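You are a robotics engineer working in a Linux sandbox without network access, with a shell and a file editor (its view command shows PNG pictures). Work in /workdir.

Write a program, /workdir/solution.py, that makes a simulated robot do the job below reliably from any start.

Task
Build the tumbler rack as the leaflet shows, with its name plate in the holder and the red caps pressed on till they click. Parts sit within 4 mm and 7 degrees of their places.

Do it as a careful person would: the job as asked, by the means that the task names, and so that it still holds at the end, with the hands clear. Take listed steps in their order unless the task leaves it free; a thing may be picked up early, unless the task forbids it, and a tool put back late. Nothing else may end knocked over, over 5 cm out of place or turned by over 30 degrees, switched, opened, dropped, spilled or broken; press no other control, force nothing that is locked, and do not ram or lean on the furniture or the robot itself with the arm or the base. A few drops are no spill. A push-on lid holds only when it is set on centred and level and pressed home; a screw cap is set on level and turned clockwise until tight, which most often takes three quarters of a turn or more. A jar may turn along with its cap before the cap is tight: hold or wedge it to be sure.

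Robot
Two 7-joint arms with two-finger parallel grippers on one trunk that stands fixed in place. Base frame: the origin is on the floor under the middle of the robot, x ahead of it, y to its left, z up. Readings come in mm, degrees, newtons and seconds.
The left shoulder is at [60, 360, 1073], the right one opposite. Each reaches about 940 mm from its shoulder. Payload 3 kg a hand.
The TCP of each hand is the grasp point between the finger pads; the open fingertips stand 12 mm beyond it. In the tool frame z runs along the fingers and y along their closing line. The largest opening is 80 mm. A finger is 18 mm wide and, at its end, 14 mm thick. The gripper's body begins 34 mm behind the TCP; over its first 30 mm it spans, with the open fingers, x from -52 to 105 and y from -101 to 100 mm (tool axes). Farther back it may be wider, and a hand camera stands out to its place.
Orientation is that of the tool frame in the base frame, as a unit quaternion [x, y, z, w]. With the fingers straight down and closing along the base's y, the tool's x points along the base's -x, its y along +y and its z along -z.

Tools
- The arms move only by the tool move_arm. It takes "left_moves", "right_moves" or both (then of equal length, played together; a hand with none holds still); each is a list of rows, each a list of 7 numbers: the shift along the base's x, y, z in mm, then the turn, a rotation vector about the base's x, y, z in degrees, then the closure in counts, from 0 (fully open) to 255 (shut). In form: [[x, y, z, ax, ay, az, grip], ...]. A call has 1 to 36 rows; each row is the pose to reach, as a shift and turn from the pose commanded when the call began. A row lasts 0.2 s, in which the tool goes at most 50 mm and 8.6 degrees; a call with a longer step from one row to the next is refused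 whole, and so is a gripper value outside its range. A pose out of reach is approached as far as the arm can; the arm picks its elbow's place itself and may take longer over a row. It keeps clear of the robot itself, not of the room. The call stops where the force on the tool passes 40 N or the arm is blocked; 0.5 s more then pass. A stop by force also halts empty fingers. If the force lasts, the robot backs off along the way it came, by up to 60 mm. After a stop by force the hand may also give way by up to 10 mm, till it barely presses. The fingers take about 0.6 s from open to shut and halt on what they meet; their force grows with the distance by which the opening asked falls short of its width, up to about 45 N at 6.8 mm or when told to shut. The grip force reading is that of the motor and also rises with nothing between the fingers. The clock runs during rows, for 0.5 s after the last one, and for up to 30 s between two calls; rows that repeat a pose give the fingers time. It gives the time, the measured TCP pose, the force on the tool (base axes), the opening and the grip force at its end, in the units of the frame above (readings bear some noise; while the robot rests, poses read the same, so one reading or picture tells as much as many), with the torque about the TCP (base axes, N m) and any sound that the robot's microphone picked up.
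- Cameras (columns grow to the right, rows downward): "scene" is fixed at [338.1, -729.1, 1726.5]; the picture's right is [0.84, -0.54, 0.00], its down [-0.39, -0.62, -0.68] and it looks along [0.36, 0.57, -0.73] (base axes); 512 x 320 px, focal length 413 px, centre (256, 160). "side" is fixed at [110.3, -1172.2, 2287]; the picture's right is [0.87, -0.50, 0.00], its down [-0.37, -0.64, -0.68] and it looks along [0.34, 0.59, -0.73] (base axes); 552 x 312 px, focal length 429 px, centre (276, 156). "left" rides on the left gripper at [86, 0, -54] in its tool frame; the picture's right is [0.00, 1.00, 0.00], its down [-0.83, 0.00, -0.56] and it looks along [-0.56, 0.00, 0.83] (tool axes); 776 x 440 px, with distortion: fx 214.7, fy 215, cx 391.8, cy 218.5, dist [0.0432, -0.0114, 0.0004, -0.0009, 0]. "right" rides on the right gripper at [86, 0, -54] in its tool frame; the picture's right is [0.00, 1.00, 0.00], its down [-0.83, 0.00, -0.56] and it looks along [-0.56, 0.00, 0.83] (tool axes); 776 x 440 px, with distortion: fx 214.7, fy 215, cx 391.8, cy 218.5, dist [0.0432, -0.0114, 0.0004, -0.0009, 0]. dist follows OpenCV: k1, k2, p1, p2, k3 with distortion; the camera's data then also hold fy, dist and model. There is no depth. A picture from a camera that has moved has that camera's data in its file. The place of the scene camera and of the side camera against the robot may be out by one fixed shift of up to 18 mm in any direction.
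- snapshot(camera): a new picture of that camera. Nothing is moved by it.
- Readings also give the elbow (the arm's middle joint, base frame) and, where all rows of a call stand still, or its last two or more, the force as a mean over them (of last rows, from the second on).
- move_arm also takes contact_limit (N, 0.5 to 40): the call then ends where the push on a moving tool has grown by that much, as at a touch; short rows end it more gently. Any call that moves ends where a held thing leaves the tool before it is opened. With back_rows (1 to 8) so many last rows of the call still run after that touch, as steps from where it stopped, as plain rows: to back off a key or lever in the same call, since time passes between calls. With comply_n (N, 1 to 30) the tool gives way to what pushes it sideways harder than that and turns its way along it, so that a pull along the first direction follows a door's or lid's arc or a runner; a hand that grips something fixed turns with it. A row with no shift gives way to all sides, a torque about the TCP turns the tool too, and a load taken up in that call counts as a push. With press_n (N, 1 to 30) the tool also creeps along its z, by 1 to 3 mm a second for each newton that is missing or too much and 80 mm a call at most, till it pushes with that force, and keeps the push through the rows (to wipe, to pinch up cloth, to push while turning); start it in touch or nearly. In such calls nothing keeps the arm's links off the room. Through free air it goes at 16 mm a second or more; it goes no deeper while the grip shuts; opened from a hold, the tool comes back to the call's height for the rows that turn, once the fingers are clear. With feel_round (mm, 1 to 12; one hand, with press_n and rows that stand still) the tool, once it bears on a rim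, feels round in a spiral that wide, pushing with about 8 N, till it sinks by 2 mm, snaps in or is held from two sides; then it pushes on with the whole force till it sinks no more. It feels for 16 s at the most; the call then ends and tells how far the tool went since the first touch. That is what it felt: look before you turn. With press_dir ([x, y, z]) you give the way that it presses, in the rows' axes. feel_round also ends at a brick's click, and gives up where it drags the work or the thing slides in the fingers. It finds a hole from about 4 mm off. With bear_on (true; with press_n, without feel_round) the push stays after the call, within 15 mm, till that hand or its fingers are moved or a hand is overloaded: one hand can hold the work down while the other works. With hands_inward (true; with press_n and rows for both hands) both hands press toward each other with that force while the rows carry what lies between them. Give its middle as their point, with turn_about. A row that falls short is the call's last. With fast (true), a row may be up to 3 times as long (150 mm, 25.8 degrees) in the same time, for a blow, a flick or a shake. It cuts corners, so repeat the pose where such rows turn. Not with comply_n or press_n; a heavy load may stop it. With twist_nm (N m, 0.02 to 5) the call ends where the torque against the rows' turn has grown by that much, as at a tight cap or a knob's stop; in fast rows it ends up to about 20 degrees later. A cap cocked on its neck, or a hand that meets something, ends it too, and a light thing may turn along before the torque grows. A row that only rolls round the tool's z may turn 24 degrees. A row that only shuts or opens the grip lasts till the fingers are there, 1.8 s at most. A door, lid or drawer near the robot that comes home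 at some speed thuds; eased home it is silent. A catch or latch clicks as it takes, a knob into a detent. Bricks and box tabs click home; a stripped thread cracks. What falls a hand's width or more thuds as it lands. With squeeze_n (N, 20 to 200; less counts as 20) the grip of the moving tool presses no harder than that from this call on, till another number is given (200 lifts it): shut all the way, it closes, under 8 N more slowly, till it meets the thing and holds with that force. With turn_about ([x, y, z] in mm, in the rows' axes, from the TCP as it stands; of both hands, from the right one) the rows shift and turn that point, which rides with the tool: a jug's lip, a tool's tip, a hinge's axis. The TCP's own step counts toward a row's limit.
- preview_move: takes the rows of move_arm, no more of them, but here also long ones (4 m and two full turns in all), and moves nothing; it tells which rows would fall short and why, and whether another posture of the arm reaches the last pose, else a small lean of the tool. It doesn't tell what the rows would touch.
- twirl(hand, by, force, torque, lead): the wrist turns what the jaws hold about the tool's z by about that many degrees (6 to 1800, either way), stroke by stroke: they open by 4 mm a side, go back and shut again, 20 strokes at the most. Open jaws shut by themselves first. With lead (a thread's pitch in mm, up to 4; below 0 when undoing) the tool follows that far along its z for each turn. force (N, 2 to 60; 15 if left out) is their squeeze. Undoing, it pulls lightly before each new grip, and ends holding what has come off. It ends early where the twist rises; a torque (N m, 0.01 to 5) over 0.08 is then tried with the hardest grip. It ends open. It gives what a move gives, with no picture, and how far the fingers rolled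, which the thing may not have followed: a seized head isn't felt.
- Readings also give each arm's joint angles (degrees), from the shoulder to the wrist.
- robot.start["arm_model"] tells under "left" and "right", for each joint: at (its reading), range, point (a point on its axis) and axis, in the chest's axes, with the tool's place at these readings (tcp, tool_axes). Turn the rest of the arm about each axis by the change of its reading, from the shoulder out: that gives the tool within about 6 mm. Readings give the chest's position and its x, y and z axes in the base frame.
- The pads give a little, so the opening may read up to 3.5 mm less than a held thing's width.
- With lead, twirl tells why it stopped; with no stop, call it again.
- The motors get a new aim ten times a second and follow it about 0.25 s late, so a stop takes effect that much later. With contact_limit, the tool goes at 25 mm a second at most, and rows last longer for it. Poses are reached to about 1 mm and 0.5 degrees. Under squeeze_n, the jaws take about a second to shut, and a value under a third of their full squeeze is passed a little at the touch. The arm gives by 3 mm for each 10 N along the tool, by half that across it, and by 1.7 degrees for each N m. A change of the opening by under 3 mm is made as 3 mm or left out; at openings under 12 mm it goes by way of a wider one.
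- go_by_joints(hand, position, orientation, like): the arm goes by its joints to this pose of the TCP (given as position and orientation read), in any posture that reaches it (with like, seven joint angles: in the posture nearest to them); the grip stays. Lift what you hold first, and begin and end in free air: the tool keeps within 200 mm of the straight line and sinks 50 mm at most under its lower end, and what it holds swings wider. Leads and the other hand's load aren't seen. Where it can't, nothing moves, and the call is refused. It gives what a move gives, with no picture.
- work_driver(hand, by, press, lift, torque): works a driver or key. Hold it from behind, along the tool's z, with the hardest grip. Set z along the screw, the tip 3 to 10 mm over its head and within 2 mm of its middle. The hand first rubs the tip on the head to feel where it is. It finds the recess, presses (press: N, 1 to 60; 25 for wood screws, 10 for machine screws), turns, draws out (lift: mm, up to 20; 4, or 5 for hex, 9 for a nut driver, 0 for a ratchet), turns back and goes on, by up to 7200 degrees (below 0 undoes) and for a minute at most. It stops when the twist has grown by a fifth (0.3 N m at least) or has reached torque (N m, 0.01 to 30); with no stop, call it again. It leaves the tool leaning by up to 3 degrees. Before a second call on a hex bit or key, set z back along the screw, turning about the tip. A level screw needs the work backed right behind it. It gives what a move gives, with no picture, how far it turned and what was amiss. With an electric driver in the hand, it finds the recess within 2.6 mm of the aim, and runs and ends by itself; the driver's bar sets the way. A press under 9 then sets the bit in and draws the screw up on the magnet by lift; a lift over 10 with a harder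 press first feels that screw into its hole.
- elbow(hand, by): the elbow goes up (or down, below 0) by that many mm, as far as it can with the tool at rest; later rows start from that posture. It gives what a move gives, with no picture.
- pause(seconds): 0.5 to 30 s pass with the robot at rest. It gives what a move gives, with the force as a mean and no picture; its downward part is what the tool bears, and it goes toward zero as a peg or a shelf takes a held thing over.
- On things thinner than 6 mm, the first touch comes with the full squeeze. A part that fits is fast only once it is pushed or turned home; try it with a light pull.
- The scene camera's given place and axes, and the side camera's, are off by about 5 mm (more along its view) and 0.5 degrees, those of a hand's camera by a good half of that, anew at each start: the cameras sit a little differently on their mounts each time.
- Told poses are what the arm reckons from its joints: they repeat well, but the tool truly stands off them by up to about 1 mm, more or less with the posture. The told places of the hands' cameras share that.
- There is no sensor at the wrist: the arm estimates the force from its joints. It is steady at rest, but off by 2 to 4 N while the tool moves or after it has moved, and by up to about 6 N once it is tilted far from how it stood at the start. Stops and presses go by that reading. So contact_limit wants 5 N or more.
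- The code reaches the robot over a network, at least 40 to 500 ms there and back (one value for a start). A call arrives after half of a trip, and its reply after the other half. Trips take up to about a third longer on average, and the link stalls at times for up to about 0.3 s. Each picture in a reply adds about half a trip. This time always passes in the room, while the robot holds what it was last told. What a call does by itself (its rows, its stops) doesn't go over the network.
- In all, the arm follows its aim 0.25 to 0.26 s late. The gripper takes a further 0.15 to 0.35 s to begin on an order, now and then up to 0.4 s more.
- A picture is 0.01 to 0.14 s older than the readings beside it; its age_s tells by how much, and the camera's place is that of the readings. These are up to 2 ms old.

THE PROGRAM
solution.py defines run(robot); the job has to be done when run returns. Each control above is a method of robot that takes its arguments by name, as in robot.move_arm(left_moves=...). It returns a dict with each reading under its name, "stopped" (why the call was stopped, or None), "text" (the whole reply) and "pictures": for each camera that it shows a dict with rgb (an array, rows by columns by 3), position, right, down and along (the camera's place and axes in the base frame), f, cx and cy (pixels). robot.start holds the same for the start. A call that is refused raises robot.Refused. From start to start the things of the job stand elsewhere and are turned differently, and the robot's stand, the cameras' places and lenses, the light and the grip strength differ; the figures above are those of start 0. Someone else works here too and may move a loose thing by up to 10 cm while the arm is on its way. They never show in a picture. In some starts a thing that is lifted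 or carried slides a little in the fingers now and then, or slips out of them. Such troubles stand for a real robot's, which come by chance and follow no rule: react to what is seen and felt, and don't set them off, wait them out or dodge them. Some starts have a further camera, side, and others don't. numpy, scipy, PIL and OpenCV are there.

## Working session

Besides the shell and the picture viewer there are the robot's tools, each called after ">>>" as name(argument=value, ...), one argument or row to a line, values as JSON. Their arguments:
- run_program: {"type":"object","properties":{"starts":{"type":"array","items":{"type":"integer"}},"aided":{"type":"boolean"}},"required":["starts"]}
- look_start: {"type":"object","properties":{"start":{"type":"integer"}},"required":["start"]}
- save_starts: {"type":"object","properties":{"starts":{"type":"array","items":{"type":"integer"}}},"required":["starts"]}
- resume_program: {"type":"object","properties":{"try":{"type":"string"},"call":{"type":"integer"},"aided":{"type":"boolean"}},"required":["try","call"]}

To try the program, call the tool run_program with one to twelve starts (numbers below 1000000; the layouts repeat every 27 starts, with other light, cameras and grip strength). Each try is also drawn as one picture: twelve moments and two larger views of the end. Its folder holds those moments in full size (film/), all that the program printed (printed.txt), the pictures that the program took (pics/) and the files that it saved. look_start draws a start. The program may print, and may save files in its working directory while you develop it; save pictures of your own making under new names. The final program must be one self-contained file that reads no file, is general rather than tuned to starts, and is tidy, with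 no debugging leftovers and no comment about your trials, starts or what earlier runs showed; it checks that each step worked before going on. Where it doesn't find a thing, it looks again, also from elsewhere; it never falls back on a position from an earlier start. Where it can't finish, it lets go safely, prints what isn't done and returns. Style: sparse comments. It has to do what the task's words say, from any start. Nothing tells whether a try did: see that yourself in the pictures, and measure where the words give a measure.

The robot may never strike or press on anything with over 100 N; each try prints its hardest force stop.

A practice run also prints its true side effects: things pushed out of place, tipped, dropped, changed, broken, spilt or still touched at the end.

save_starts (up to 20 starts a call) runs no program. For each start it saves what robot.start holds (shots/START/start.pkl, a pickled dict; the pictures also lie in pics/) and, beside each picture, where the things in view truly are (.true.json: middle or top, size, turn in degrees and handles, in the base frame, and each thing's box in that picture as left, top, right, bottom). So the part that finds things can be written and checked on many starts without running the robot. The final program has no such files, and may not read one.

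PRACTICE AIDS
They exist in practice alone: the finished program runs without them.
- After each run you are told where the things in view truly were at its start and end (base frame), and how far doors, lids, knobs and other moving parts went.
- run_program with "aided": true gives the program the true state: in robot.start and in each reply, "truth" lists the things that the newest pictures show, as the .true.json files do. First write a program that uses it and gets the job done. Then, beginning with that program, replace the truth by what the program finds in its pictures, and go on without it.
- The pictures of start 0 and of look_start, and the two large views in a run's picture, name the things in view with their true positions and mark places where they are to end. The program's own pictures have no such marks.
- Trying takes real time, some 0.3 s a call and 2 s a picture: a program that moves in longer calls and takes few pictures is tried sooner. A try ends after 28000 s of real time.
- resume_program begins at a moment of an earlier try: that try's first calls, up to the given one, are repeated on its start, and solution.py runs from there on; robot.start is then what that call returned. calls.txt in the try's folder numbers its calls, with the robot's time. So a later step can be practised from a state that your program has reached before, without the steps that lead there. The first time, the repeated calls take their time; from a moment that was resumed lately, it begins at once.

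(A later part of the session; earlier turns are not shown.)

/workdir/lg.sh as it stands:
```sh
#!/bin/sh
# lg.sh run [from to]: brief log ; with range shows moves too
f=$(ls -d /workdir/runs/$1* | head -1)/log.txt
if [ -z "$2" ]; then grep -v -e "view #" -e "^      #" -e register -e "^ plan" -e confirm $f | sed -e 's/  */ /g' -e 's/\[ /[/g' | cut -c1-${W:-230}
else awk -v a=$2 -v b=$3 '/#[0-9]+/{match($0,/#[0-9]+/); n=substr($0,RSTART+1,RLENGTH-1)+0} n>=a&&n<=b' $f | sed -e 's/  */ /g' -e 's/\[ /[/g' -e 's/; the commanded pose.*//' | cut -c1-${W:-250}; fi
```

```bash
cd /workdir && cat src/70_plan.py; cat dev/L.py dev/ed.py; ls dev runs
```

```text
# ---------------------------------------------------------------- planning

Grasp = collections.namedtuple("Grasp", "pose width opening cost")  # pose: the tool in the part's frame
Plan = collections.namedtuple("Plan", "hand part grasp seat target next_grasp", defaults=[None] * 3)
STAND_OFF = 55


def skimming(point, heading, pitch):
    """A tool pose above the point, with the lowest corner of its fingertips at that height."""
    return raised(tool_at(point, heading, pitch), 15.3 * np.cos(np.radians(abs(pitch) - 36.2)))


def post_grasps():
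    holds = ((82, 0, 22, 0), (82, 0, 12, 1), (91, 0, 9, 3), (80, 5, 16, 2), (78, 11, 10, 4),
             (58, 4, 16, 3), (58, 11, 10, 4), (30, 4, 16, 4), (34, 11, 10, 5))  # height, set back, play, cost
    skews = ((0, 28, 0), (45, 39.6, 3), (25, 37.2, 6), (65, 37.2, 6))  # heading, width, cost
    for side, pitch in itertools.product(range(0, 360, 90), [*range(-70, 71, 10), *wrap(np.arange(90, 271, 20))]):
        for (z, back, play, cost), (skew, width, extra) in itertools.product(holds, skews):
            yield Grasp(tool_at((0, 0, z), side + skew, pitch) @ shift(z=-back), width, width + play,
                        cost + extra + min(abs(pitch), 90) / 30 + (pitch < 0))
        if abs(pitch) > 80:
            yield Grasp(tool_at((0, 0, 4), side, pitch) @ shift(z=-3), 16, 30, 10)


def cap_grasps():
    for heading, pitch, (rise, opening) in itertools.product(
            range(0, 360, 15), (0, 10, 20, 28, 38, -20, -30, -35, -40, -45, -52), ((1.5, 52), (1.5, 42), (3.2, 44))):
        cost = abs(pitch) / 15 + (pitch < 0) + rise / 2 + (opening < 50)
        yield Grasp(CAP.swung(X * 180) @ skimming((0, 0, rise), heading, pitch), 34, opening, cost + 4)
        for back in (0, 3.5, 6.5) if abs(pitch) > 25 and opening > 42 else (0,):
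            yield Grasp(turn(Z * heading) @ skimming((-back * np.sign(pitch), 0, rise), 0, pitch), 34, opening, cost + back ** 2 / 16)
    for heading, back in itertools.product(range(0, 360, 15), (3, 8)):
        for pitch in (-120, -90, -60, 60, 90, 120):
            yield Grasp(tool_at((0, 0, 6), heading, pitch) @ shift(z=-back), 34, 46, 4 + back / 4)
        for roll in (-90, 90):
            yield Grasp(tool_at(CAP.middle, heading, 90) @ upright(0, 0, -back - 5, roll), 15, 25, 5 + back / 4)


def span_grasps(shape, offsets, spans):
    """Grasps of a flat part from edge to edge, for when it lies on a face."""
    depths = ((0, 0.6 - shape.high[1], 1), (0, -7, 0), (-5, -4, 1), (5, -4, 1), (-10, -7, 2), (10, -7, 2), (-16, -11, 3), (16, -11, 3))
    for face, x, (heading, width), pitch, (skew, depth, cost) in itertools.product(
            (-90, 90), offsets, spans, (0, -20, 20, -35, 35), depths):
        frame = shift(x, 0, shape.middle[2]) @ turn(X * face) @ turn(Z * heading) @ turn(X * skew)
        yield Grasp(frame @ skimming((0, 0, depth), 0, pitch), width, width + 8, 4 + cost + abs(pitch) / 20 + abs(x) / 30)


def plate_grasps():
    for (heading, width), pitch in itertools.product(((0, 5), (90, 60), (180, 5), (270, 60)), range(-40, 41, 10)):
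        yield Grasp(tool_at((0, 0, 42), heading, pitch), width, width + 16, abs(pitch) / 12 + width / 30)
    for heading, pitch in itertools.product((0, 180), range(0, 360, 20)):
        yield Grasp(tool_at(PLATE.middle, heading, pitch) @ shift(z=-23), 5, 17, 5)
    yield from span_grasps(PLATE, (0,), ((0, 50), (90, 60), (180, 50), (270, 60)))


def panel_grasps(shape):
    width, top = shape.size[1:]
    for x, heading, pitch in itertools.product((0, -18, 18, -60, 60), (0, 180), range(-40, 41, 10)):
        yield Grasp(tool_at((x, 0, top - 10 + abs(pitch) / 10), heading, pitch), width, 16, abs(pitch) / 12 + abs(x) / 25)
    for point, heading, pitch in itertools.product(face_band(104, 3, top - 3, 26), (0, 180), range(0, 360, 22)):
        yield Grasp(tool_at(point, heading, pitch), width, 16, 5 + abs(point[0]) / 40)
    yield from span_grasps(shape, (0, -18, 18, -58, 58, -77, 77, -96, 96), ((0, top), (180, top)))


@functools.cache
def grasps(shape):
    """The ways to hold a shape, best first."""
    found = panel_grasps(shape) if shape in PANELS else {POST: post_grasps, CAP: cap_grasps, PLATE: plate_grasps}[shape]()
    palm = hand_boxes(OPEN)[8:]
    return sorted((g for g in found if clearance(placed(g.pose, palm), shape.boxes, 3) > 2), key=lambda g: g.cost)


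def from_above(grasp):
    return grasp.pose[2, 2] < -0.15


def ways_round(shape):
    return [turn(Z * yaw) for yaw in range(0, 360, shape.period or 15)]


def way_out(tool):
    """The direction in which open fingers best leave what lies between them."""
    closing = tool[:3, 1]
    return unit(Z - closing * closing[2]) if abs(closing[2]) < 0.7 and tool[2, 2] < -0.1 else -tool[:3, 2]


def swept(tool, gap, direction):
    return join(placed(moved(tool, direction * by), hand_boxes(gap)) for by in (0, 12, 30, STAND_OFF))


def strain(hand, tool):
    """What a tool pose costs the arm; infinite where it is out of reach."""
    reach = spare_reach(hand, tool)
    if reach < 5 or tool[2, 2] > 0.2 or reach > 400:
        return np.inf
    twist, roll = wrist_angles(hand, tool)
    return 25 / (reach + 3) + 25 / (164 - abs(roll)) + (twist / 90) ** 4 if abs(roll) < 156 and twist < 120 else np.inf


def fingertip_at(point, heading, lean):
    """A tool pose whose shut fingertips touch the point from above."""
    tool = moved(tool_at(point, heading), np.r_[0, 0, 0, lean])
    return tool @ shift(*np.clip(20 * tool[2, :3], -1, 1) * (9, 12, 12.3))


def route(hand, start, goal, body, things, laden):
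    """Rows that lead over the things to a goal; a load is kept low, if need be by a way round."""
    def over(vias):
        poses = np.array([start] + way(hand, [start, *vias, goal], 9, 2.6))
        lowest = np.full(len(poses), min(start[2, 3], goal[2, 3])) if low else poses[:, 2, 3].copy()
        poses[:, 2, 3], heights = 0, lowest.copy()
        boxes = np.array([placed(pose, body) for pose in poses])
        blocked = np.arange(len(poses))
        while len(blocked) and heights.max() < 1100:
            lifted = boxes[blocked]
            lifted[:, :, 0, 2] += heights[blocked, None]
            blocked = blocked[clearances(join(lifted), things, margin).reshape(len(blocked), -1).min(1) < margin]
            heights[blocked] += 8
        heights[[0, -1]] = np.maximum(heights[[0, -1]], (start[2, 3], goal[2, 3]))
        apart = abs(np.subtract.outer(*[np.arange(len(poses))] * 2))
        poses[:, 2, 3] = (heights - 15 * np.maximum(apart - 3, 0)).max(1)
        strained = vias and max(strain(hand, pose) for pose in poses) == np.inf
        return np.inf if strained else (poses[:, 2, 3] - lowest + 40).sum(), list(poses)

    stride, margin = (28, 14) if laden else (45, 22)
    low = laden and max(start[2, 2], goal[2, 2]) < -0.6
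    if close_to(start, goal, 15, 8):
        return way(hand, [start, goal])
    halfway = way(hand, [start, goal], 5, 2)
    halfway = halfway[len(halfway) // 2]
    detours = [[moved(halfway, np.r_[x - halfway[0, 3], y, 0])] for x in (640, 720, 800) for y in (-90, 0, 90)]
    poses = min(map(over, [[], *detours] if low else [[]]), key=lambda option: option[0])[1]
    rows = poses[:1]
    for pose, following in zip(poses[1:], poses[2:]):
        if not close_to(rows[-1], following, stride, 8):
            rows.append(pose)
    return halting(hand, [start, poses[0]], stride) + rows[1:] + poses[-1:] * 2 + way(hand, [poses[-1], goal], stride)


def cheapest(branches, limit=np.inf):
    """The cheapest plan, with its cost, in a tree whose forks are iterators of (added cost, branch)."""
    order = itertools.count()
    queue = [(0.0, next(order), branches)]
    while queue:
        cost, _, branch = heapq.heappop(queue)
        if isinstance(branch, Plan):
            return cost, branch
        for extra, further in branch:
            if cost + extra < limit:
                heapq.heappush(queue, (cost + extra, next(order), further))
    return np.inf, None


class Planner:
    """Finds how to get a part to a seat: straight, by way of the table, or by way of the other hand."""

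    def __init__(self, scene, shape, shunned):
        self.scene, self.shape, self.shunned = scene, shape, shunned
        home = SHOULDER["left" if shape in PANELS else "right"]
        self.seats = sorted(scene.open_seats(shape), key=lambda seat: -norm(apply(scene.floor, seat.middle) - home))
        self.solid = join([scene.ground, scene.rack_boxes()])
        self.others = functools.cache(lambda part: join([scene.fixtures] + [p.boxes for p in scene.loose if p is not part]))
        self.spots, self.takers, self.pushers = map(functools.cache, (self.find_spots, self.find_takers, self.find_pushers))

    def effort(self, hand, tool):
        return strain(hand, tool) + 8 * sum(close_to(tool, pose, 10, 14) for pose in self.shunned[hand])

    def crowding(self, boxes, part):
        if clearance(boxes, self.solid, 2) < 0.3:
            return np.inf
        room = clearance(boxes, self.others(part), 12)
        return (12 - room) ** 2 / 30 if room > 0.5 else np.inf

    def picks(self, parts, then):
        def reach(plan):
            tool = plan.part.pose @ plan.grasp.pose
            yield self.effort(plan.hand, tool), room(plan, tool)

        def room(plan, tool):
            boxes = swept(tool, plan.grasp.opening, way_out(tool))
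            if way_out(tool)[2] < 0.99:
                boxes = join([boxes, swept(tool, plan.grasp.width, Z)])
            yield self.crowding(boxes, plan.part), then(plan)

        for part, hand, grasp in itertools.product(parts, HANDS, grasps(self.shape)):
            yield grasp.cost, reach(Plan(hand, part, grasp))

    def hardship(self, parts):
        """The cost of just taking up the easiest of the parts."""
        return cheapest(self.picks(parts, lambda plan: [(0, plan)]))[0]

    def openings(self):
        """The first moves with a loose part: to take it, or to shove one that lies badly."""
        parts = self.scene.at_hand(self.shape)
        lying = [part for part in parts if self.shape is CAP or abs(part.pose[2, 2]) < 0.8]
        hardship = self.hardship(parts)
        shove = cheapest(self.shoves(lying), hardship - 3)[1] if hardship > 9 else None
        return [(0, shove or self.picks(parts, self.onward)), (1000, self.shoves(lying if hardship < np.inf else []))]

    def onward(self, plan):
        yield 0, self.to_seats(plan)
        yield 5, self.to_spots(plan)
        yield 12, self.to_other_hand(plan)

    def to_place(self, plan, seat, pose):
        def room(target):
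            boxes = swept(target @ plan.grasp.pose, plan.grasp.width + 14, Z)
            yield self.crowding(boxes, plan.part), plan._replace(seat=seat, target=target)

        for target in pose @ ways_round(self.shape) if from_above(plan.grasp) else ():
            swing = abs(wrap(yaw_of(target @ inv(plan.part.pose))))
            yield self.effort(plan.hand, target @ plan.grasp.pose) + swing / 200, room(target)

    def to_seats(self, plan):
        for rank, seat in enumerate(self.seats):
            yield 7 * rank ** 0.5, self.to_place(plan, seat, self.scene.floor @ seat.pose)

    def to_spots(self, plan):
        for cost, spot in self.spots(plan.part):
            yield cost, self.to_place(plan, None, spot)

    def find_spots(self, part):
        """Free places to stand a part on, each with the cost of taking it on from there."""
        scene, shape = self.scene, self.shape
        spots = []
        for x, y in [(0, 0), *itertools.product((-90, -40, 10), (-290, -240, -190, 190, 240))]:
            middle = scene.floor[:3, 3] + (x, y, 0)
            levels = scene.level(middle + CORNERS * 22)
            for yaw in {POST: (0, 30, 60), CAP: (0,)}.get(shape, ()):
                spot = upright(*middle[:2], levels[0], yaw_of(scene.floor) + yaw)
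                if not np.ptp(levels) and clearance(placed(spot, grown(shape.boxes, [22, 22, -1])), scene.screens()) > 0:
                    spots.append((cheapest(self.picks([Part(shape, spot)], self.to_seats))[0] + 2 * (x < -50), spot))
        return spots

    def find_takers(self, hand, part):
        """The grasps with which a hand may take a part over, each with the cost of going on with it."""
        costs = [grasp.cost + min(15, cheapest(self.to_seats(Plan(hand, part, grasp)))[0]) for grasp in grasps(self.shape)[:80]]
        return sorted(zip(costs, grasps(self.shape)), key=lambda taker: taker[0])

    def to_other_hand(self, plan):
        def room(grasp):
            return swept(grasp.pose, min(grasp.width + 20, OPEN), -grasp.pose[:3, 2])

        giver = room(plan.grasp)
        takers = (taker for taker in self.takers(OTHER[plan.hand], plan.part) if clearance(giver, room(taker[1]), 9) > 8)
        for cost, grasp in itertools.islice(takers, 4):
            yield cost, self.meetings(plan._replace(next_grasp=grasp))

    def find_pushers(self, part):
        """The ways to set shut fingertips on a part, best first."""
        length = 28 * X if self.shape is CAP else part.pose[:3, self.shape.size.argmax()] * self.shape.size.max()
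        leans = [-pitch * turn(Z * toward)[:3, 1] for pitch in (15, 24, 31, 38, 48) for toward in (-70, -30, 0, 30, 70)] + [0 * Y]
        pushers = []
        for share in (0, -0.25, 0.25):
            above = part.middle + share * length + 300 * Z
            point = above - Z * free_sight(above, -Z[None], part.boxes)
            for hand, heading, lean in itertools.product(HANDS, range(0, 360, 15), leans):
                tool = fingertip_at(point, heading, lean)
                cost = self.effort(hand, tool) + 4 * abs(share) + norm(lean) / 20
                if cost < np.inf and self.crowding(swept(tool, 0, Z), part) < np.inf:
                    pushers.append((cost, hand, tool))
        return sorted(pushers, key=lambda pusher: pusher[0])

    def shoves(self, parts):
        """Plans that drag a part under the fingertips to where it can be taken."""
        def slide(part, step):
            up = upmost_axis(part.pose)
            steps = np.linspace(0, 1, int(norm(step) / 12) + 2)[:, None] * step
            climbs = np.clip(steps @ up / -up[2], 0, MAT_TOP)[:, None] * Z
            things = join([self.solid, self.others(part)])
            path = join(placed(moved(part.pose, by), self.shape.boxes) for by in steps + climbs)
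            if (clearances(things, path, 0) > clearances(things, part.boxes, 0) - 1.5).all():
                for cost, hand, tool in self.pushers(part)[:1]:
                    yield cost, prospects(part, steps, cost)

        def prospects(part, steps, least):
            target = moved(part.pose, steps[-1])
            flat = rested(self.shape, target, self.scene.level)
            after = Part(self.shape, flat if clearance(placed(flat, self.shape.boxes), self.solid) > -2 else target)
            cost, plan = cheapest((cost, push(Plan(hand, part, Grasp(inv(part.pose) @ tool, 0, 0, 0), target=target), steps))
                                  for cost, hand, tool in self.pushers(part)[:150])
            if plan:
                yield cost - least, ease(plan, after)

        def push(plan, steps):
            tool = plan.part.pose @ plan.grasp.pose
            if strain(plan.hand, moved(tool, steps[-1])) < np.inf:
                yield self.crowding(join(placed(moved(tool, by), hand_boxes(0)) for by in steps), plan.part), plan

        def ease(plan, after):
            scene = copy.copy(self.scene)
            scene.loose = [part for part in scene.loose if part is not plan.part]
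            yield min(Planner(scene, self.shape, self.shunned).hardship([after]) / 3, 10 + abs(after.middle[0] - 680) / 10), plan

        for part, heading, distance in itertools.product(parts, range(0, 360, 15), (20, 35, 60, 100, 150, 200)):
            step = turn(Z * heading)[:3, 0] * distance
            if (apply(inv(self.scene.corner), part.middle + step)[:2] > 35).all() and (part.middle + step)[0] < 920:
                yield distance / (12 if self.shape is CAP else 50), slide(part, step)

    def meetings(self, plan):
        """Poses in the air at which both hands can hold the part, each coming from its own side."""
        def room(target):
            limbs = [join([placed(target @ pose, hand_boxes(OPEN)[8:]), arm_boxes(hand, target @ pose)]) for hand, pose in holds.items()]
            if clearance(*limbs) > 5 and clearance(join(limbs + [placed(target, self.shape.boxes)]), things) > 25:
                yield 0, plan._replace(target=target)

        holds = {plan.hand: plan.grasp.pose, OTHER[plan.hand]: plan.next_grasp.pose}
        things = self.scene.screens(plan.part)
        square_on = shift(*-self.shape.middle)
        between = apply(holds["left"], -207 * Z) - apply(holds["right"], -207 * Z)
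        square_on = turn(Rotation.align_vectors([Y], [between])[0].as_rotvec(degrees=True)) @ square_on
        y = self.scene.floor[1, 3] - (0 if self.shape in PANELS else 200)
        for z, yaw, roll in itertools.product((950, 1030), (0, -30, 30), range(0, 360, 20)):
            target = upright(680, y, z, yaw) @ turn(Y * roll) @ square_on
            yield sum(self.effort(hand, target @ pose) + 1 + (target @ pose)[2, 2] for hand, pose in holds.items()) / 3, room(target)


import glob,pickle,os,time,sys,json
from PIL import Image, ImageDraw
_src=''.join(open(f).read() for f in sorted(glob.glob('/workdir/src/[0-9]*.py')))
open('/workdir/dev/_all.py','w').write(_src)
from _all import *
np.set_printoptions(suppress=True,precision=2,linewidth=200)
from cam import load,stack
def told(p):
    T=np.eye(4); T[:3,:3]=Rotation.from_matrix(np.c_[p['right'],p['down'],p['along']]).as_matrix(); T[:3,3]=p['position']; return T
def toolp(p):
    T=np.eye(4); T[:3,:3]=Rotation.from_quat(p['quat']).as_matrix(); T[:3,3]=p['tcp']; return T
def draw(view,items,s=2,crop=None,screens=NO_BOXES,flip=True):
    im=Image.fromarray(view.picture['rgb']); im=im.resize((int(im.width*s),int(im.height*s)),Image.BICUBIC); d=ImageDraw.Draw(im)
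    for sh,pose in items:
        i=visible_edges(view,sh,pose,screens)
        if not len(i): continue
        t=Trace(view,sh,pose,i,2); m,st=t.misses(pose)
        for (u,v),mm in zip((t.pixels+.5)*s,m): d.rectangle([u-1,v-1,u,v],fill=(0,255,255) if abs(mm)<.8 else (255,0,255))
    if crop is not None: im=im.crop([int(c*s) for c in crop])
    return im.rotate(180) if flip and view.rgb.shape[1]==776 else im
def pic(view):
    p=dict(view.picture); p['position']=view.eye; p['right'],p['down'],p['along']=view.camera[:3,:3].T; return p
def rel(a,b): return step_between(np.eye(4),inv(a)@b)

def dl(run,pat='*'):
    return [dict(pickle.load(open(f,'rb')),file=os.path.basename(f)) for f in sorted(glob.glob('/workdir/runs/%s/d*_%s.pkl'%(run,pat)))]
def truth(s):
    out={}
    for f in glob.glob('/workdir/shots/%d/pics/*.true.json'%s):
        for t in json.load(open(f))['things']: out[(t['name'],tuple(t['centre']) if 'centre' in t else tuple(t.get('top',())))]=t
    return list(out.values())
def grid(ims,out,cols=2,labels=None):
    W=max(i.width for i in ims);H=max(i.height for i in ims)
    M=Image.new('RGB',(W*cols,H*((len(ims)+cols-1)//cols)))
    for k,i in enumerate(ims):
        i=i.copy()
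        if labels: ImageDraw.Draw(i).text((4,2),str(labels[k]),fill=(255,255,0),font_size=18,stroke_width=2,stroke_fill=(0,0,0))
        M.paste(i,((k%cols)*W,(k//cols)*H))
    M.save(out)
def img(d,s=1):
    im=Image.fromarray(d['picture']['rgb']).rotate(180); return im.resize((int(im.width*s),int(im.height*s)),Image.LANCZOS) if s!=1 else im
SURV=[0,4,9,11,13,16,17,18,19,21,23,24]
def mkview(d,mount=None):
    return View(d['picture'],d['tool']@mount if mount is not None else told(d['picture']),join([placed(d['tool'],grown(hand_boxes(d['gap'])[:8],3)),d['other']]))
SHAPES={s.name:s for s in (POST,WALL,LOWER,UPPER,PLATE,CAP)}
def rundir(run): return sorted(glob.glob('/workdir/runs/%s*'%run))[0]
def vlist(run): return sorted(int(os.path.basename(f)[1:-4]) for f in glob.glob(rundir(run)+'/v*.pkl'))
def vw(run,n):
    d=pickle.load(open(rundir(run)+'/v%03d.pkl'%n,'rb'))
    pics=sorted((f for f in glob.glob(rundir(run)+'/pics/*.png')),key=lambda f:int(os.path.basename(f).split('_')[0]))
    vs=vlist(run); f=pics[len(pics)-len(vs)+vs.index(n)]; assert d['hand'] in f
    v=View(dict(d['picture'],rgb=np.array(Image.open(f).convert('RGB'))),d['camera'],d['screens']); v.hand,v.tool,v.gap,v.state,v.n=d['hand'],d['tool'],d['gap'],d['state'],n
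    return v
def mkscene(state,arms=None):
    sc=Scene(arms); LOG.restore(sc,state); return sc
def mark(run,n): return mkscene(pickle.load(open(rundir(run)+'/m%03d.pkl'%n,'rb')))
def sub(f,a,b,n=1):
    f='/workdir/src/'+f; s=open(f).read(); assert s.count(a)==n,(f,a,s.count(a)); open(f,'w').write(s.replace(a,b))
def between(f,a,b,new):
    f='/workdir/src/'+f; s=open(f).read(); assert s.count(a)==1,(a,s.count(a)); i=s.index(a); j=s.index(b,i) if b else len(s); open(f,'w').write(s[:i]+new+s[j:])
H,D,G,SH,V,F,A,S,P,B='00_head.py 01_dev.py 10_geom.py 20_shapes.py 30_view.py 40_find.py 50_arms.py 60_scene.py 70_plan.py 80_build.py'.split()
dev:
L.py
_all.py
calib.pkl
calib2.pkl
cam.py
dropdata.py
ed.py
kin.py
mont.py
mounts.pkl
o1.txt
o2.txt
probe.py
probe2.py
reg.sh
scene0.pkl
scene11.pkl
scene13.pkl
scene16.pkl
scene17.pkl
scene18.pkl
scene19.pkl
scene21.pkl
scene23.pkl
scene24.pkl
scene4.pkl
scene9.pkl
short.py
survey_only.py
t1.py
t10.py
t11.py
t12.py
t13.py
t2.py
t20.py
t21.py
t22.py
t23.py
t24.py
t25.py
t26.py
t27.py
t28.py
t29.py
t3.py
t30.py
t31.py
t32.py
t4.py
t5.py
t6.py
t7.py
t8.py
t9.py
x0.py

runs:
003_start13
004_start3
005_start3
006_start26
006_start3
007_start0
007_start11
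007_start13
007_start16
007_start17
007_start18
007_start19
007_start21
007_start23
007_start24
007_start4
007_start9
008_start26
009_start15
009_start17
010_start15
011_start15
011_start17
012_start15
013_start15
014_start15
015_start0
015_start19
016_start19
017_start19
018_start0
018_start19
019_start19
020_start1
020_start10
020_start12
020_start14
020_start2
020_start20
020_start22
020_start3
020_start5
020_start6
020_start7
020_start8
021_start32
021_start48
022_start32
022_start48
```

```bash
cd /workdir && ls runs/022_start48 | grep -v -e '^v[0-9]' -e '^m[0-9]'; ls runs/022_start48/film; du -sh runs; df -h /workdir | tail -1; ./lg.sh 022_start48 | head -150
```

```text
calls.txt
film
film.png
log.txt
pics
printed.txt
solution.py
00_0s.png
01_51s.png
02_88s.png
03_111s.png
04_141s.png
05_174s.png
06_254s.png
07_318s.png
08_399s.png
09_493s.png
10_693s.png
11_776s.png
1.1G	runs
/dev/vda        252G  2.6G   79G   4% /
holder [0. 0.6 7.1 0.1]
calib [5.3 0.6 -2.4 0.1 -0.1 0.2 -4.1 1.7 -0.7 -0.1 0. 0. 723.2 4.7 739.9 176.5] 1.95
mat [781.6 349.4 740.2] yaw -7.2 tilt 0.0 0.55
mat [773.8 -285. 740. ] yaw -0.1 tilt 0.0 0.74
 found upper divider [768.3 241.5 747.8] yaw -7.3 tilt 0.2 0.80 592 0.94 0
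 found upper divider [772.3 272.5 747.9] yaw -7.3 tilt 0.1 0.85 499 0.82 0
 found lower divider [776.1 303.6 748. ] yaw -7.2 tilt 0.2 0.75 644 0.76 0
 found lower divider [779.9 333.9 748. ] yaw -7.2 tilt 0.2 0.78 680 0.60 0
 found rack wall [783.7 364.9 748.6] yaw -7.2 tilt 0.1 0.81 561 0.67 0
 found rack wall [787.5 395.7 748.7] yaw -7.1 tilt 0.1 0.82 408 0.99 0
 found rack wall [791.4 426.3 748.5] yaw -7.2 tilt 0.1 0.77 389 0.97 0
 found rack wall [795.4 458.4 748.6] yaw -7.1 tilt 0.9 0.90 274 0.98 0
 found name plate [684.4 -284.9 748. ] yaw 89.8 tilt 0.1 0.83 265 0.50 0
 found corner post [937.1 -327.3 739.4] yaw -14.5 tilt 0.2 0.83 545 0.92 0
 found corner post [852.8 -429.6 739.7] yaw 18.4 tilt 0.0 0.81 501 0.97 0
 found corner post [864.4 -254.2 749.4] yaw 179.9 tilt 0.2 0.81 459 0.99 0
 found corner post [772.6 -275.1 747.9] yaw 149.2 tilt 0.1 0.76 501 0.94 0
 found post cap [761.3 -355.2 748. ] yaw 1.8 tilt 0.0 0.84 147 0.98 0
 found post cap [809.1 -200. 748.3] yaw 16.4 tilt 0.0 0.84 115 0.98 0
 found post cap [761.1 -420.3 746.5] yaw 1.2 tilt 19.8 0.81 109 0.87 0
 found post cap [925.6 -413.1 747.2] yaw -18.9 tilt 20.0 0.80 69 0.67 0
MARK 12 57 s real
floor off [-51.2 -4.7 0. 0. 0. 3.5]
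floor off [0.2 -0.6 0. 0. 0. -0.4]
MARK 19 104 s real
PLAN name plate right 5.34 from [684.4 -284.9 748. ] yaw 89.8 tilt 0.1 to [813.8 1.5 746. ] yaw 90.4 tilt 0.0 seat grasp [0. 0. 42.] (60, 76) [-0. -20. 0. -0.] [0. -20. 0. 0.] 228.74 20.74
 held 0.74 [72.3 75.8] 154 [0.2 0.1 -0.3 -0.2 -0.3 -0.4] [0.7 0.3 0.3 0.2 0.9 0.5] [-0.1 -0. -0. 0.1 0.1 0. ]
 lowered [0.9 0.7 0.3 0.5 0.1 0.2]
 inspect name plate 0.93 80 0.50 [0.9 0.6 -0.7 -0.2 0.8 -0.3]
MARK 40 163 s real
PLAN corner post right 3.54 from [772.6 -275.1 747.9] yaw 149.2 tilt 0.1 to [788.9 119.3 746. ] yaw 90.3 tilt 0.0 seat grasp [0. 0. 82.] (28, 50) [34. -21. 0. 59.] [0. -40. 0. 0.] 148.31 19.56
 held 0.78 [77.7] 74 [1. 0. 0.3 0.5 -0.8 -0.4] [0.9 0.3 0.3 0.2 1.5 0.7] [0. 0.1 -0. ]
 lowered [0.2 0.7 0.1 0. -0.1 0.1]
 inspect corner post 0.75 120 1.00 [0.9 -0.1 -0.3 -0.1 0.1 0.2]
MARK 58 224 s real
PLAN corner post right 1.84 from [864.4 -254.2 749.4] yaw 179.9 tilt 0.2 to [791.1 -115.2 746. ] yaw -178.9 tilt 0.0 seat grasp [0. 0. 82.] (28, 50) [-0. -20. 0. -0.] [0. -20. 0. 1.] 55.76 93.83
 held 0.74 [74.3] 82 [-0.1 0.4 -0.6 0.1 0.2 0.1] [0.8 0.3 0.3 0.2 0.8 0.7] [-0. 0.1 0. ]
 lowered [-0.5 0.2 0.6 -0.4 0. 0. ]
 inspect corner post 0.74 120 1.00 [0.1 0.1 -0. -0.1 -0.1 -0. ]
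MARK 75 271 s real
PLAN corner post right 2.65 from [852.8 -429.6 739.7] yaw 18.4 tilt 0.0 to [552. 117.8 746. ] yaw 0.6 tilt 0.0 seat grasp [0. 0. 82.] (28, 50) [-0. 0. 0. 108.] [0. 0. -0. 91.] 9.89 120.29
 held 0.84 [83.9] 110 [0.6 0.3 0. 0.4 -0.1 -0. ] [0.5 0.3 0.4 0.2 0.3 0.6] [-0.1 -0. -0. ]
 lowered [0.4 0.4 -0.1 -0.1 0.3 0.1]
 inspect corner post 0.79 122 1.00 [0.5 0. 0.4 0.2 0. -0.1]
MARK 92 327 s real
PLAN corner post right 3.53 from [937.1 -327.3 739.4] yaw -14.5 tilt 0.2 to [552.9 -118.5 746. ] yaw 90.6 tilt 0.0 seat grasp [0. 0. 82.] (28, 50) [-10. -39. 0. -15.] [40. 0. -0. 91.] 23.51 290.34
 held 0.78 [78.5] 72 [0.1 0.4 -0.2 -0.1 0.2 0.2] [1. 0.3 0.3 0.2 1.8 0.7] [-0.1 -0. 0. ]
 lowered [0.4 0.1 0.6 -0.2 -0.4 -0.1]
 inspect corner post 0.78 126 1.00 [-0.2 -0.3 0.7 0.1 0.1 0.1]
MARK 109 376 s real
PLAN rack wall left 7.10 from [787.5 395.7 748.7] yaw -7.1 tilt 0.1 to [788.4 1.2 764. ] yaw -89.5 tilt 0.0 seat grasp [-18. 0. 70.] (np.float64(6.0), 16) [-1. -10. 0. -7.] [-10. -0. 0. -90.] 126.69 16.66
 unwound right [-6.5, -6.2, -1.8, 135.4, 0.1, 51.0, -8.4]
 held 0.85 [83. 92.] 243 [0.3 0.5 0.3 -0.6 -0.2 0.1] [0.3 0.3 0.2 0.5 0.1 0.1] [0.1 -0.1 0.1 -0.1 0. -0. ]
 lowered [0.4 0. 0.8 -0.1 -0.3 0. ]
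 inspect rack wall 0.90 128 1.00 [-0.1 -0.1 0.3 0. -0.3 -0. ]
MARK 131 446 s real
PLAN rack wall left 4.06 from [783.7 364.9 748.6] yaw -7.2 tilt 0.1 to [672.6 -117. 764. ] yaw 0.5 tilt 0.0 seat grasp [0. 0. 69.] (np.float64(6.0), 16) [0. 0. -0. -7.] [0. -0. 0. 1.] 81.39 30.15
 held 0.79 [77.2 89.1] 244 [0.3 0.2 0.3 -0.2 -0.2 0. ] [0.3 0.3 0.3 0.5 0.1 0.1] [0. 0.1 0. -0. -0. -0. ]
 lowered [0.1 0. 0. -0.3 0.1 -0.2]
 inspect rack wall 0.93 125 1.00 [-0.6 -0. 1.4 0.1 1.6 -0.2]
 inspect rack wall 0.85 292 0.97 [0.6 0.2 1. 0.1 -0.1 0.1]
MARK 155 525 s real
PLAN rack wall left 3.83 from [791.4 426.3 748.5] yaw -7.2 tilt 0.1 to [670.3 118.6 764. ] yaw 0.4 tilt 0.0 seat grasp [0. 0. 69.] (np.float64(6.0), 16) [-0. 0. 0. -7.] [0. -0. 0. 0.] 70.66 150.00
 held 0.80 [78.9 85.2] 242 [0.3 0.3 0.1 -0.4 0. 0. ] [0.3 0.3 0.3 0.5 0.1 0.1] [0. 0.1 -0. -0. -0.1 0. ]
 lowered [0.8 -0.5 0. -0.4 0. 0.2]
 inspect rack wall 0.85 129 1.00 [-0. -0.5 4.6 -0.2 0.3 0.1]
 inspect rack wall 0.74 286 0.97 [0.8 -0.3 0.3 -0.1 0.2 -0. ]
MARK 179 599 s real
PLAN rack wall left 1.26 from [795.4 458.4 748.6] yaw -7.1 tilt 0.9 to [552.1 -0.6 764. ] yaw -89.3 tilt 0.0 seat grasp [0. 0. 69.] (np.float64(6.0), 16) [1. 0. -0. -7.] [-0. -0. 0. -89.] 63.88 196.24
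 held 0.77 [76.2 81.3] 249 [0.4 -0. -0.2 -0.1 -0.2 0. ] [0.3 0.3 0.3 0.4 0.1 0.1] [-0. -0.1 0.1 0. 0.1 -0.1]
 lowered [-0. -1.1 0. -0.1 0.3 -0. ]
 inspect rack wall 0.95 124 1.00 [-0.2 -0.5 1.2 0.6 -0.1 0.2]
MARK 200 672 s real
PLAN lower divider left 4.12 from [779.9 333.9 748. ] yaw -7.2 tilt 0.2 to [710.8 0.6 764. ] yaw -89.6 tilt 0.0 seat grasp [0. 0. 68.] (np.float64(5.0), 16) [-0. 0. 0. -7.] [-0. -0. 0. -90.] 84.43 62.92
 held 0.83 [81.5 87.4] 296 [-0.3 0.7 0. -1. 0.1 -0. ] [0.3 0.3 0.3 0.2 0.1 0.1] [0. -0.1 -0. -0. 0.1 0. ]
 lowered [0.9 0.1 -0.6 0.1 -0.3 0.1]
 inspect lower divider 0.84 141 0.86 [-1. 1.5 1.4 0.4 0.9 -0. ]
 inspect lower divider 0.80 195 0.74 [-0.1 0.4 3.5 -0.3 0.8 -0.4]
SETBACK the lower divider is not in its place 
MARK 224 739 s real
PLAN lower divider left 1.09 from [709. 2.2 767.5] yaw -89.3 tilt 0.9 to [709.6 1.9 764. ] yaw -88.9 tilt 0.0 seat grasp [0. 0. 68.] (np.float64(5.0), 16) [-0. 1. 0. -89.] [-0. -0. 0. -89.] 62.69 64.65
 held 0.85 [82.2 94.4] 302 [-5. 0.7 3.5 -1. 0.4 -0. ] [0.3 0.3 0.3 0.2 0.1 0.1] [-0. -0. -0. 0. 0. 0.]
 lowered [0.7 0.3 -0.4 0.1 0.1 -0. ]
 inspect lower divider 0.84 147 0.85 [-0.2 1.2 9. -1.8 0.5 0. ]
 inspect lower divider 0.80 200 0.70 [1. 0. 3.8 0. 0.6 -0.4]
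SETBACK the lower divider is not in its place 
MARK 248 796 s real
PLAN lower divider left 1.09 from [709.8 2.3 767.8] yaw -89.3 tilt 0.6 to [709.3 2.3 764. ] yaw -88.9 tilt 0.0 seat grasp [0. 0. 68.] (np.float64(5.0), 16) [0. 1. -0. -89.] [-0. -0. 0. -89.] 62.32 65.12
 held 0.84 [82.5 88.4] 299 [-2.3 0.7 3. -0.9 -0.6 -0.1] [0.3 0.3 0.3 0.2 0.1 0.1] [0. -0. 0. -0. 0. 0.]
 lowered [0.1 -0.2 -0.9 0.1 0.3 0. ]
 inspect lower divider 0.85 143 0.83 [-0.5 0.4 0.3 -0. 0.6 0.1]
MARK 269 850 s real
PLAN lower divider left 3.98 from [776.1 303.6 748. ] yaw -7.2 tilt 0.2 to [632.5 0.6 764. ] yaw -89.3 tilt 0.0 seat grasp [0. 0. 68.] (np.float64(5.0), 16) [0. 0. -0. -7.] [-0. -0. 0. -89.] 86.49 130.40
 held 0.79 [75.7 90.9] 288 [-0.5 0.7 0.2 -1. 0. -0. ] [0.3 0.3 0.3 0.2 0.1 0.1] [-0. -0.1 -0. 0. 0.1 0. ]
 lowered [0.3 0.5 -0.3 -0. 0.1 0.2]
 inspect lower divider 0.85 141 0.95 [-0.4 1.6 1.4 0.4 0.6 0.1]
MARK 290 913 s real
PLAN upper divider left 3.76 from [772.3 272.5 747.9] yaw -7.3 tilt 0.1 to [671.2 -38.3 764. ] yaw 0.8 tilt 0.0 seat grasp [0. 0. 68.] (np.float64(5.0), 16) [0. 0. -0. -7.] [0. -0. 0. 1.] 87.12 76.89
 held 0.84 [82.2 90.7] 273 [0.5 0.7 0.2 -1. -0.2 -0.1] [0.4 0.3 0.3 0.2 0.1 0.1] [-0. 0. -0.1 -0. 0. 0.1]
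 lowered [-0.6 -0.7 -0.2 -0.1 0.1 0. ]
 inspect upper divider 0.81 108 1.00 [0.6 -0.2 0.7 0.3 0.9 -0.1]
MARK 311 980 s real
PLAN upper divider left 1.02 from [768.3 241.5 747.8] yaw -7.3 tilt 0.2 to [670.4 40.6 764. ] yaw 0.7 tilt 0.0 seat grasp [0. 0. 68.] (np.float64(5.0), 16) [-0. 0. 0. -7.] [0. -0. 0. 1.] 86.73 117.40
 held 0.87 [86.5 87. ] 272 [3.3 0.7 -0.2 -1. -0.5 -0. ] [0.4 0.3 0.3 0.2 0.1 0.1] [-0.1 0. -0.1 -0. 0. 0.1]
 lowered [0.7 -0.4 -0.4 -0.3 0. 0.3]
 inspect upper divider 0.85 107 1.00 [0. -0.6 4.2 -1. 2.5 -0. ]
 inspect upper divider 0.83 184 1.00 [0.1 -0.8 -1.2 -0.9 0. 0. ]
MARK 335 1046 s real
PLAN post cap right 4.34 from [761.3 -355.2 748. ] yaw 1.8 tilt 0.0 to [785.8 120.4 844. ] yaw 0.7 tilt 0.0 seat grasp [0. 0. 16.6] (34, 52) [20. -19. 0. 47.] [20. -20. 0. 46.] 146.20 18.43
 held 0.82 [81.9] 28 [-0.6 0.2 -0.3 -0.1 -0.6 0.1] [1.3 0.4 0.6 0.6 1.9 0.8] [-0. 0. 0.]
 lowered [0.7 0.2 8.1 0.2 -0.3 -0.3]
 held 0.77 [62.5 89.1] 52 [-0.3 -0. -0. -0.1 -0.5 0. ] [0.9 0.4 0.4 0.6 1.4 0.8] [0. 0. 0.1 -0.1 0. -0.1]
 lowered [0.7 0.6 1.2 0.2 -0.8 -0.2]
 pressed [3.2 1.9 -0.1 0.6 -1.5 -0.3] True
MARK 363 1134 s real
PLAN post cap right 2.63 from [761.1 -420.3 746.5] yaw 1.2 tilt 19.8 to [789.7 -115.8 844. ] yaw 45.7 tilt 0.0 seat grasp [0. 0. 13.8] (34, 52) [20. 0. -0. -74.] [-0. -0. 0. -29.] 82.41 37.75
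 held 0.87 [87.] 29 [0. 0.3 -0.5 -0. 0.5 -0. ] [1.6 0.3 1.7 0.7 1.9 0.8] [0. 0.1 0. ]
 lowered [0.6 -0. 1.8 0. -0.7 0. ]
 pressed [2.1 0.3 -2. -0.1 -0.9 0. ] True
MARK 381 1194 s real
PLAN post cap right 2.24 from [809.1 -200. 748.3] yaw 16.4 tilt 0.0 to [552.3 117.2 844. ] yaw 15.5 tilt 0.0 seat grasp [0. 0. 13.8] (34, 52) [0. -0. 0. 151.] [0. 0. -0. 151.] 33.48 121.68
 preview 7 right hand would fall short: row 5, 6, 7 (row 5: joint 7 at its end (1 is at the shoulder); short by 6.0 mm and 78.0 degrees; another posture of the arm reaches the last pose)
PLAN post cap right 2.43 from [809.1 -200. 748.3] yaw 16.4 tilt 0.0 to [552.3 117.2 844. ] yaw 45.5 tilt 0.0 seat grasp [0. 0. 13.8] (34, 52) [0. -0. 0. -29.] [0. -0. 0. 1.] 33.48 121.68
 held 0.86 [86.] 26 [-0.4 0.4 -0.2 0. -2.3 0. ] [1.7 0.3 1.7 0.7 1.8 0.8] [0. 0.1 0. ]
 lowered [0.6 0.4 1.5 -0.1 -0.3 -0.1]
 pressed [2.8 2.2 -2.7 0.1 -0.9 -0.1] True
MARK 399 1277 s real
PLAN post cap right 0.00 from [925.6 -413.1 747.2] yaw -18.9 tilt 20.0 to [891.8 -404.1 747.2] yaw -18.9 tilt 20.0 SHOVE grasp [-4.1 4.7 32.9] (0, 0) [-19. -33. 0. 105.] [-19. -33. 0. 105.] 10.80 43.73
MARK 405 1310 s real
 found post cap [892.6 -403.8 748.3] yaw -0.4 tilt 0.0 0.82 97 0.92 0
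PLAN post cap right 6.69 from [892.6 -403.8 748.3] yaw -0.4 tilt 0.0 to [555.1 -117.9 844. ] yaw 0.6 tilt 0.0 seat grasp [0. 0. 16.7] (34, 52) [-26. -15. 0. 120.] [-26. -15. 0. 121.] 7.53 253.60
 held 0.89 [89.] 26 [3.3 0.4 -3.5 -0. -1.5 0. ] [0.5 0.3 1.1 0.7 1.3 0.8] [-0. -0.1 -0. ]
 lowered [0.2 0.3 11.5 -0.1 0.1 0. ]
 held 0.84 [80.9 86.9] 53 [-3.1 -0. 3.5 -0. 10.3 -0. ] [0.4 0.4 0.5 0.7 1.2 0.8] [-0. 0. 0. -0. -0. -0.]
 held 0.71 [56.4 82.4] 51 [-0.5 -0.1 0.1 -0. -1.1 -0. ] [0.4 0.3 0.5 0.7 1.3 0.8] [0. -0. -0. -0.1 -0. 0. ]
 lowered [-0.4 0.5 0.9 -0.1 -0.1 -0.2]
 pressed [1.4 2.2 -1.6 0.5 -0.3 -0. ] True
```

View /workdir/start0/pics/000_scene.png

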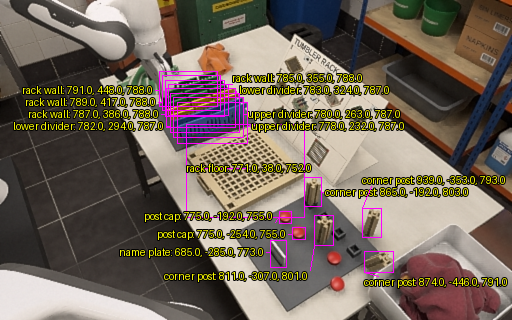

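View /workdir/runs/022_start48/film.png

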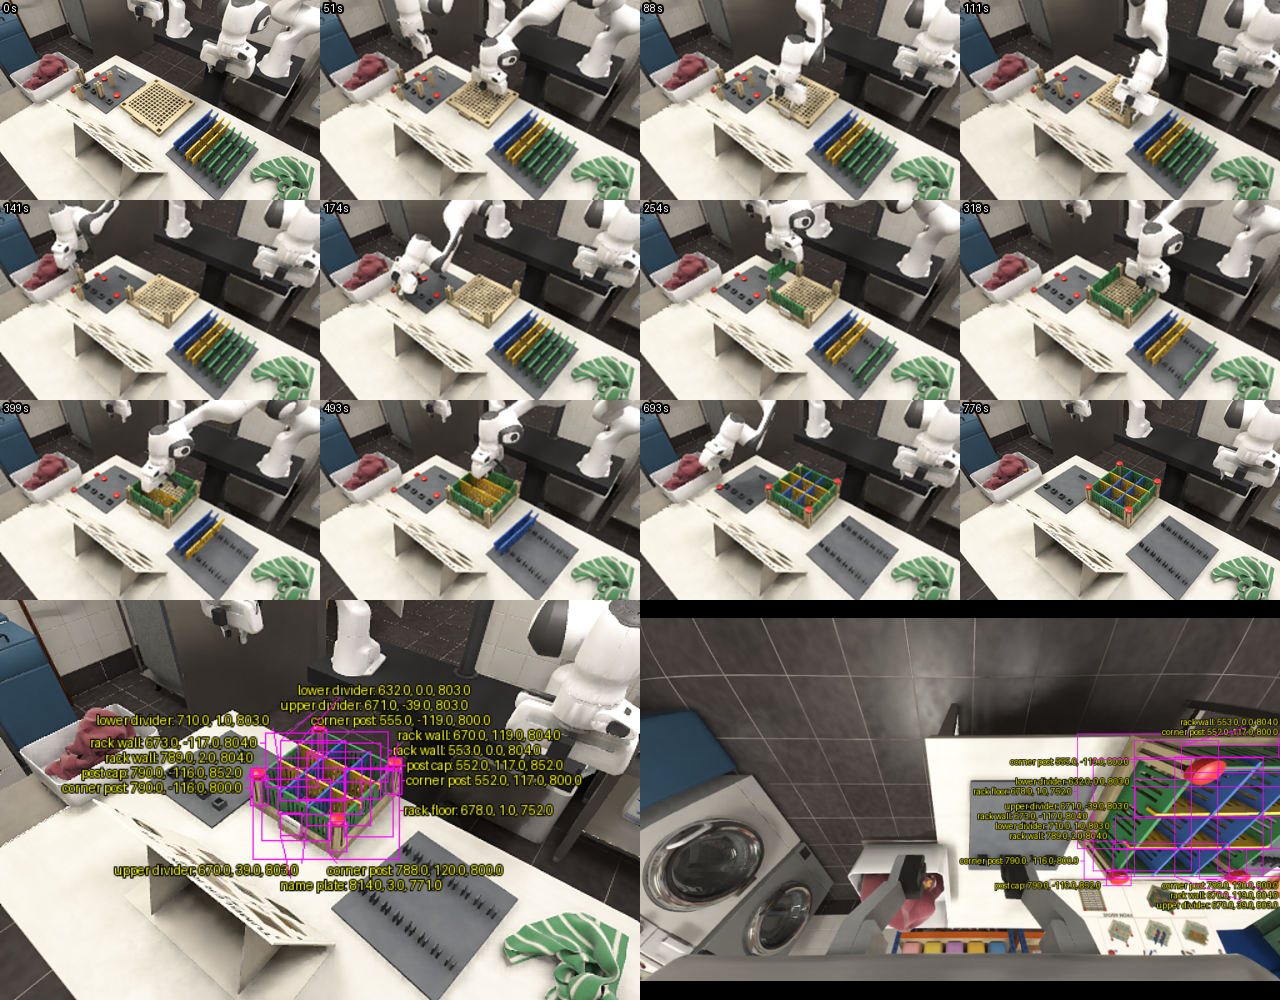

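```bash
cd /workdir && cat runs/022_start48/printed.txt; ./lg.sh 022_start32 | sed -n '18,200p' | cut -c1-200 | grep -v -e '^ inspect' | tail -75
```

```text
Setback: the lower divider is not in its place.
Setback: the lower divider is not in its place.
The rack is built.
 lowered [0.9 -0.5 -0.2 -0.3 0. -0. ]
MARK 311 963 s real
PLAN post cap right 7.57 from [774. -369.4 748. ] yaw -3.3 tilt 0.1 to [820. 122.7 844. ] yaw 62.1 tilt 0.0 seat grasp [0. 0. 16.6] (34, 52) [-34. -30. 0. 132.] [13. -43. 0. 197.] 145.82 13.46
 held 0.94 [93.5] 21 [-1.2 -0.1 0.6 -0.9 -1.7 0.9] [0.4 0.3 0.8 0.8 1.8 0.8] [0. 0. 0.]
 lowered [0.4 0.7 5.8 -0. -0.1 -0.1]
 pressed [1.8 1.4 -1.6 0.3 -1.1 -0.2] True
MARK 329 1030 s real
PLAN post cap right 2.94 from [824.1 -281.4 748.2] yaw 18.4 tilt 0.0 to [827.6 -113.1 844. ] yaw 17.1 tilt 0.0 seat grasp [0. 0. 15.2] (34, 52) [1. -10. 0. 3.] [0. -10. 0. 2.] 62.62 33.81
 preview 8 right hand would fall short: row 6, 7, 8 (row 6: joint 2, 7 at its end (1 is at the shoulder); short by 27.0 mm and 121.0 degrees; another posture of the arm reaches the last pose)
PLAN post cap right 3.29 from [824.1 -281.4 748.2] yaw 18.4 tilt 0.0 to [827.6 -113.1 844. ] yaw 32.1 tilt 0.0 seat grasp [0. 0. 15.2] (34, 52) [-2. -10. 0. -12.] [0. -10. 0. 2.] 61.22 33.81
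 preview 9 right hand would fall short: row 7, 8, 9 (row 7: joint 7 at its end (1 is at the shoulder); short by 19.0 mm and 107.0 degrees; another posture of the arm reaches the last pose)
PLAN post cap right 3.34 from [761.1 -487.5 739.9] yaw -16.4 tilt 0.0 to [827.6 -113.1 844. ] yaw -72.9 tilt 0.0 seat grasp [0. 0. 15.2] (34, 52) [10. 2. -0. 104.] [7. -7. 0. 47.] 70.28 30.73
 held 0.74 [73.6] 29 [-0.4 -0.1 -0.6 0. -1.5 -0. ] [1.7 0.3 1.4 0.7 2.2 0.8] [0. -0. 0.]
 lowered [1.8 0.2 7.6 0.5 -0.4 -0.3]
 held 0.73 [74.8 72. ] 50 [-0.4 -0.1 0.6 0.3 1.3 2.3] [0.7 0.3 0.5 0.7 1.3 0.8] [0. -0. 0. -0. -0. -0.]
 lowered [-0.1 0.5 6.7 0.2 -0. 0. ]
 pressed [2.5 1. -0.6 0.2 -0.9 0. ] True
MARK 358 1107 s real
PLAN post cap right 2.80 from [824.1 -281.4 748.2] yaw 18.4 tilt 0.0 to [583.7 114.9 844. ] yaw 17.0 tilt 0.0 seat grasp [0. 0. 13.8] (34, 52) [-0. -0. 0. 168.] [0. 0. -0. 167.] 31.39 100.30
 held 0.94 [94.3] 26 [0.1 -0.1 -0.1 0.1 -1.4 0. ] [1.5 0.3 1.7 0.7 1.8 0.8] [0. 0. 0.]
 lowered [1.1 0.6 1.1 -0.1 -0.1 0.4]
 pressed [1.3 1.9 -0.6 0. -0.6 0.3] True
MARK 376 1171 s real
PLAN post cap right 0.00 from [940.1 -378.6 743.4] yaw 5.3 tilt 12.5 to [905.1 -378.6 743.4] yaw 5.3 tilt 12.5 SHOVE grasp [-5.3 0.2 28.8] (0, 0) [0. -38. 0. -0.] [0. -38. 0. -0.] 8.51 42.14
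MARK 382 1190 s real
 not post cap [901.6 -379.1 745.8] yaw -2.5 tilt 13.7 0.86 117 0.88 0
 not post cap [902.1 -379.5 745.7] yaw -1.8 tilt 13.3 0.87 114 0.87 0
 not post cap [901.9 -379.7 745.5] yaw -3.6 tilt 14.0 0.84 190 0.87 0
 not post cap [902.6 -379.7 745.4] yaw 0.1 tilt 12.1 0.84 234 0.82 0
 not post cap [902.5 -379.6 745.3] yaw 9.2 tilt 12.2 0.84 236 0.83 0
SETBACK no way is found to bring the next post cap to its place 
MARK 412 1292 s real
 not post cap [902.5 -380. 744.7] yaw -2.8 tilt 14.1 0.87 180 0.91 0
SETBACK no way is found to bring the next post cap to its place 
MARK 442 1386 s real
SETBACK no way is found to bring the next post cap to its place 
MARK 472 1472 s real
SETBACK no way is found to bring the next post cap to its place 
MARK 502 1558 s real
 not post cap [902.7 -379.8 744.7] yaw 18.0 tilt 13.5 0.87 66 0.91 0
SETBACK no way is found to bring the next post cap to its place 
MARK 532 1655 s real
 not post cap [902.5 -379. 745. ] yaw -5.4 tilt 13.8 0.88 110 0.91 0
 not post cap [901.6 -379.6 746.1] yaw 21.5 tilt 14.1 0.89 113 0.89 0
 not post cap [902. -379.4 745.6] yaw 16.6 tilt 14.1 0.87 182 0.90 0
 not post cap [901.5 -379.3 745.5] yaw -8.1 tilt 15.4 0.88 188 0.92 0
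 not post cap [902. -379.3 745.3] yaw 27.3 tilt 14.1 0.86 240 0.89 0
SETBACK no way is found to bring the next post cap to its place 
MARK 562 1786 s real
 not post cap [902.5 -379.6 746. ] yaw -14.3 tilt 11.6 0.92 63 0.89 0
 not post cap [902.3 -379.8 745.2] yaw -4.9 tilt 14.6 0.85 180 0.91 0
 not post cap [902.7 -379.9 744.9] yaw 16.1 tilt 13.5 0.85 240 0.88 0
SETBACK no way is found to bring the next post cap to its place 
MARK 592 1921 s real
SETBACK no way is found to bring the next post cap to its place 
MARK 622 2047 s real
 not post cap [902.1 -379.8 744.6] yaw 17.1 tilt 15.5 0.87 120 0.93 0
SETBACK no way is found to bring the next post cap to its place 
MARK 652 2176 s real
SETBACK no way is found to bring the next post cap to its place 
MARK 682 2301 s real
SETBACK no way is found to bring the next post cap to its place 
MARK 712 2416 s real
 not post cap [902.3 -379.5 745. ] yaw -4.8 tilt 14.1 0.87 179 0.91 0
 unwound right [-2.2, -6.5, -6.1, 135.8, -0.9, 50.3, -7.6]
SETBACK no way is found to bring the next post cap to its place 
MARK 743 2541 s real
SETBACK no way is found to bring the next post cap to its place 
MARK 773 2656 s real
 not post cap [902.3 -379.6 744.6] yaw 20.3 tilt 14.5 0.85 64 0.92 0
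SETBACK no way is found to bring the next post cap to its place 
MARK 803 2742 s real
 not post cap [902.6 -379.9 745.1] yaw 0.1 tilt 13.4 0.84 190 0.90 0
 not post cap [902.6 -379.8 745. ] yaw 15.0 tilt 13.9 0.85 187 0.91 0
SETBACK no way is found to bring the next post cap to its place 
```

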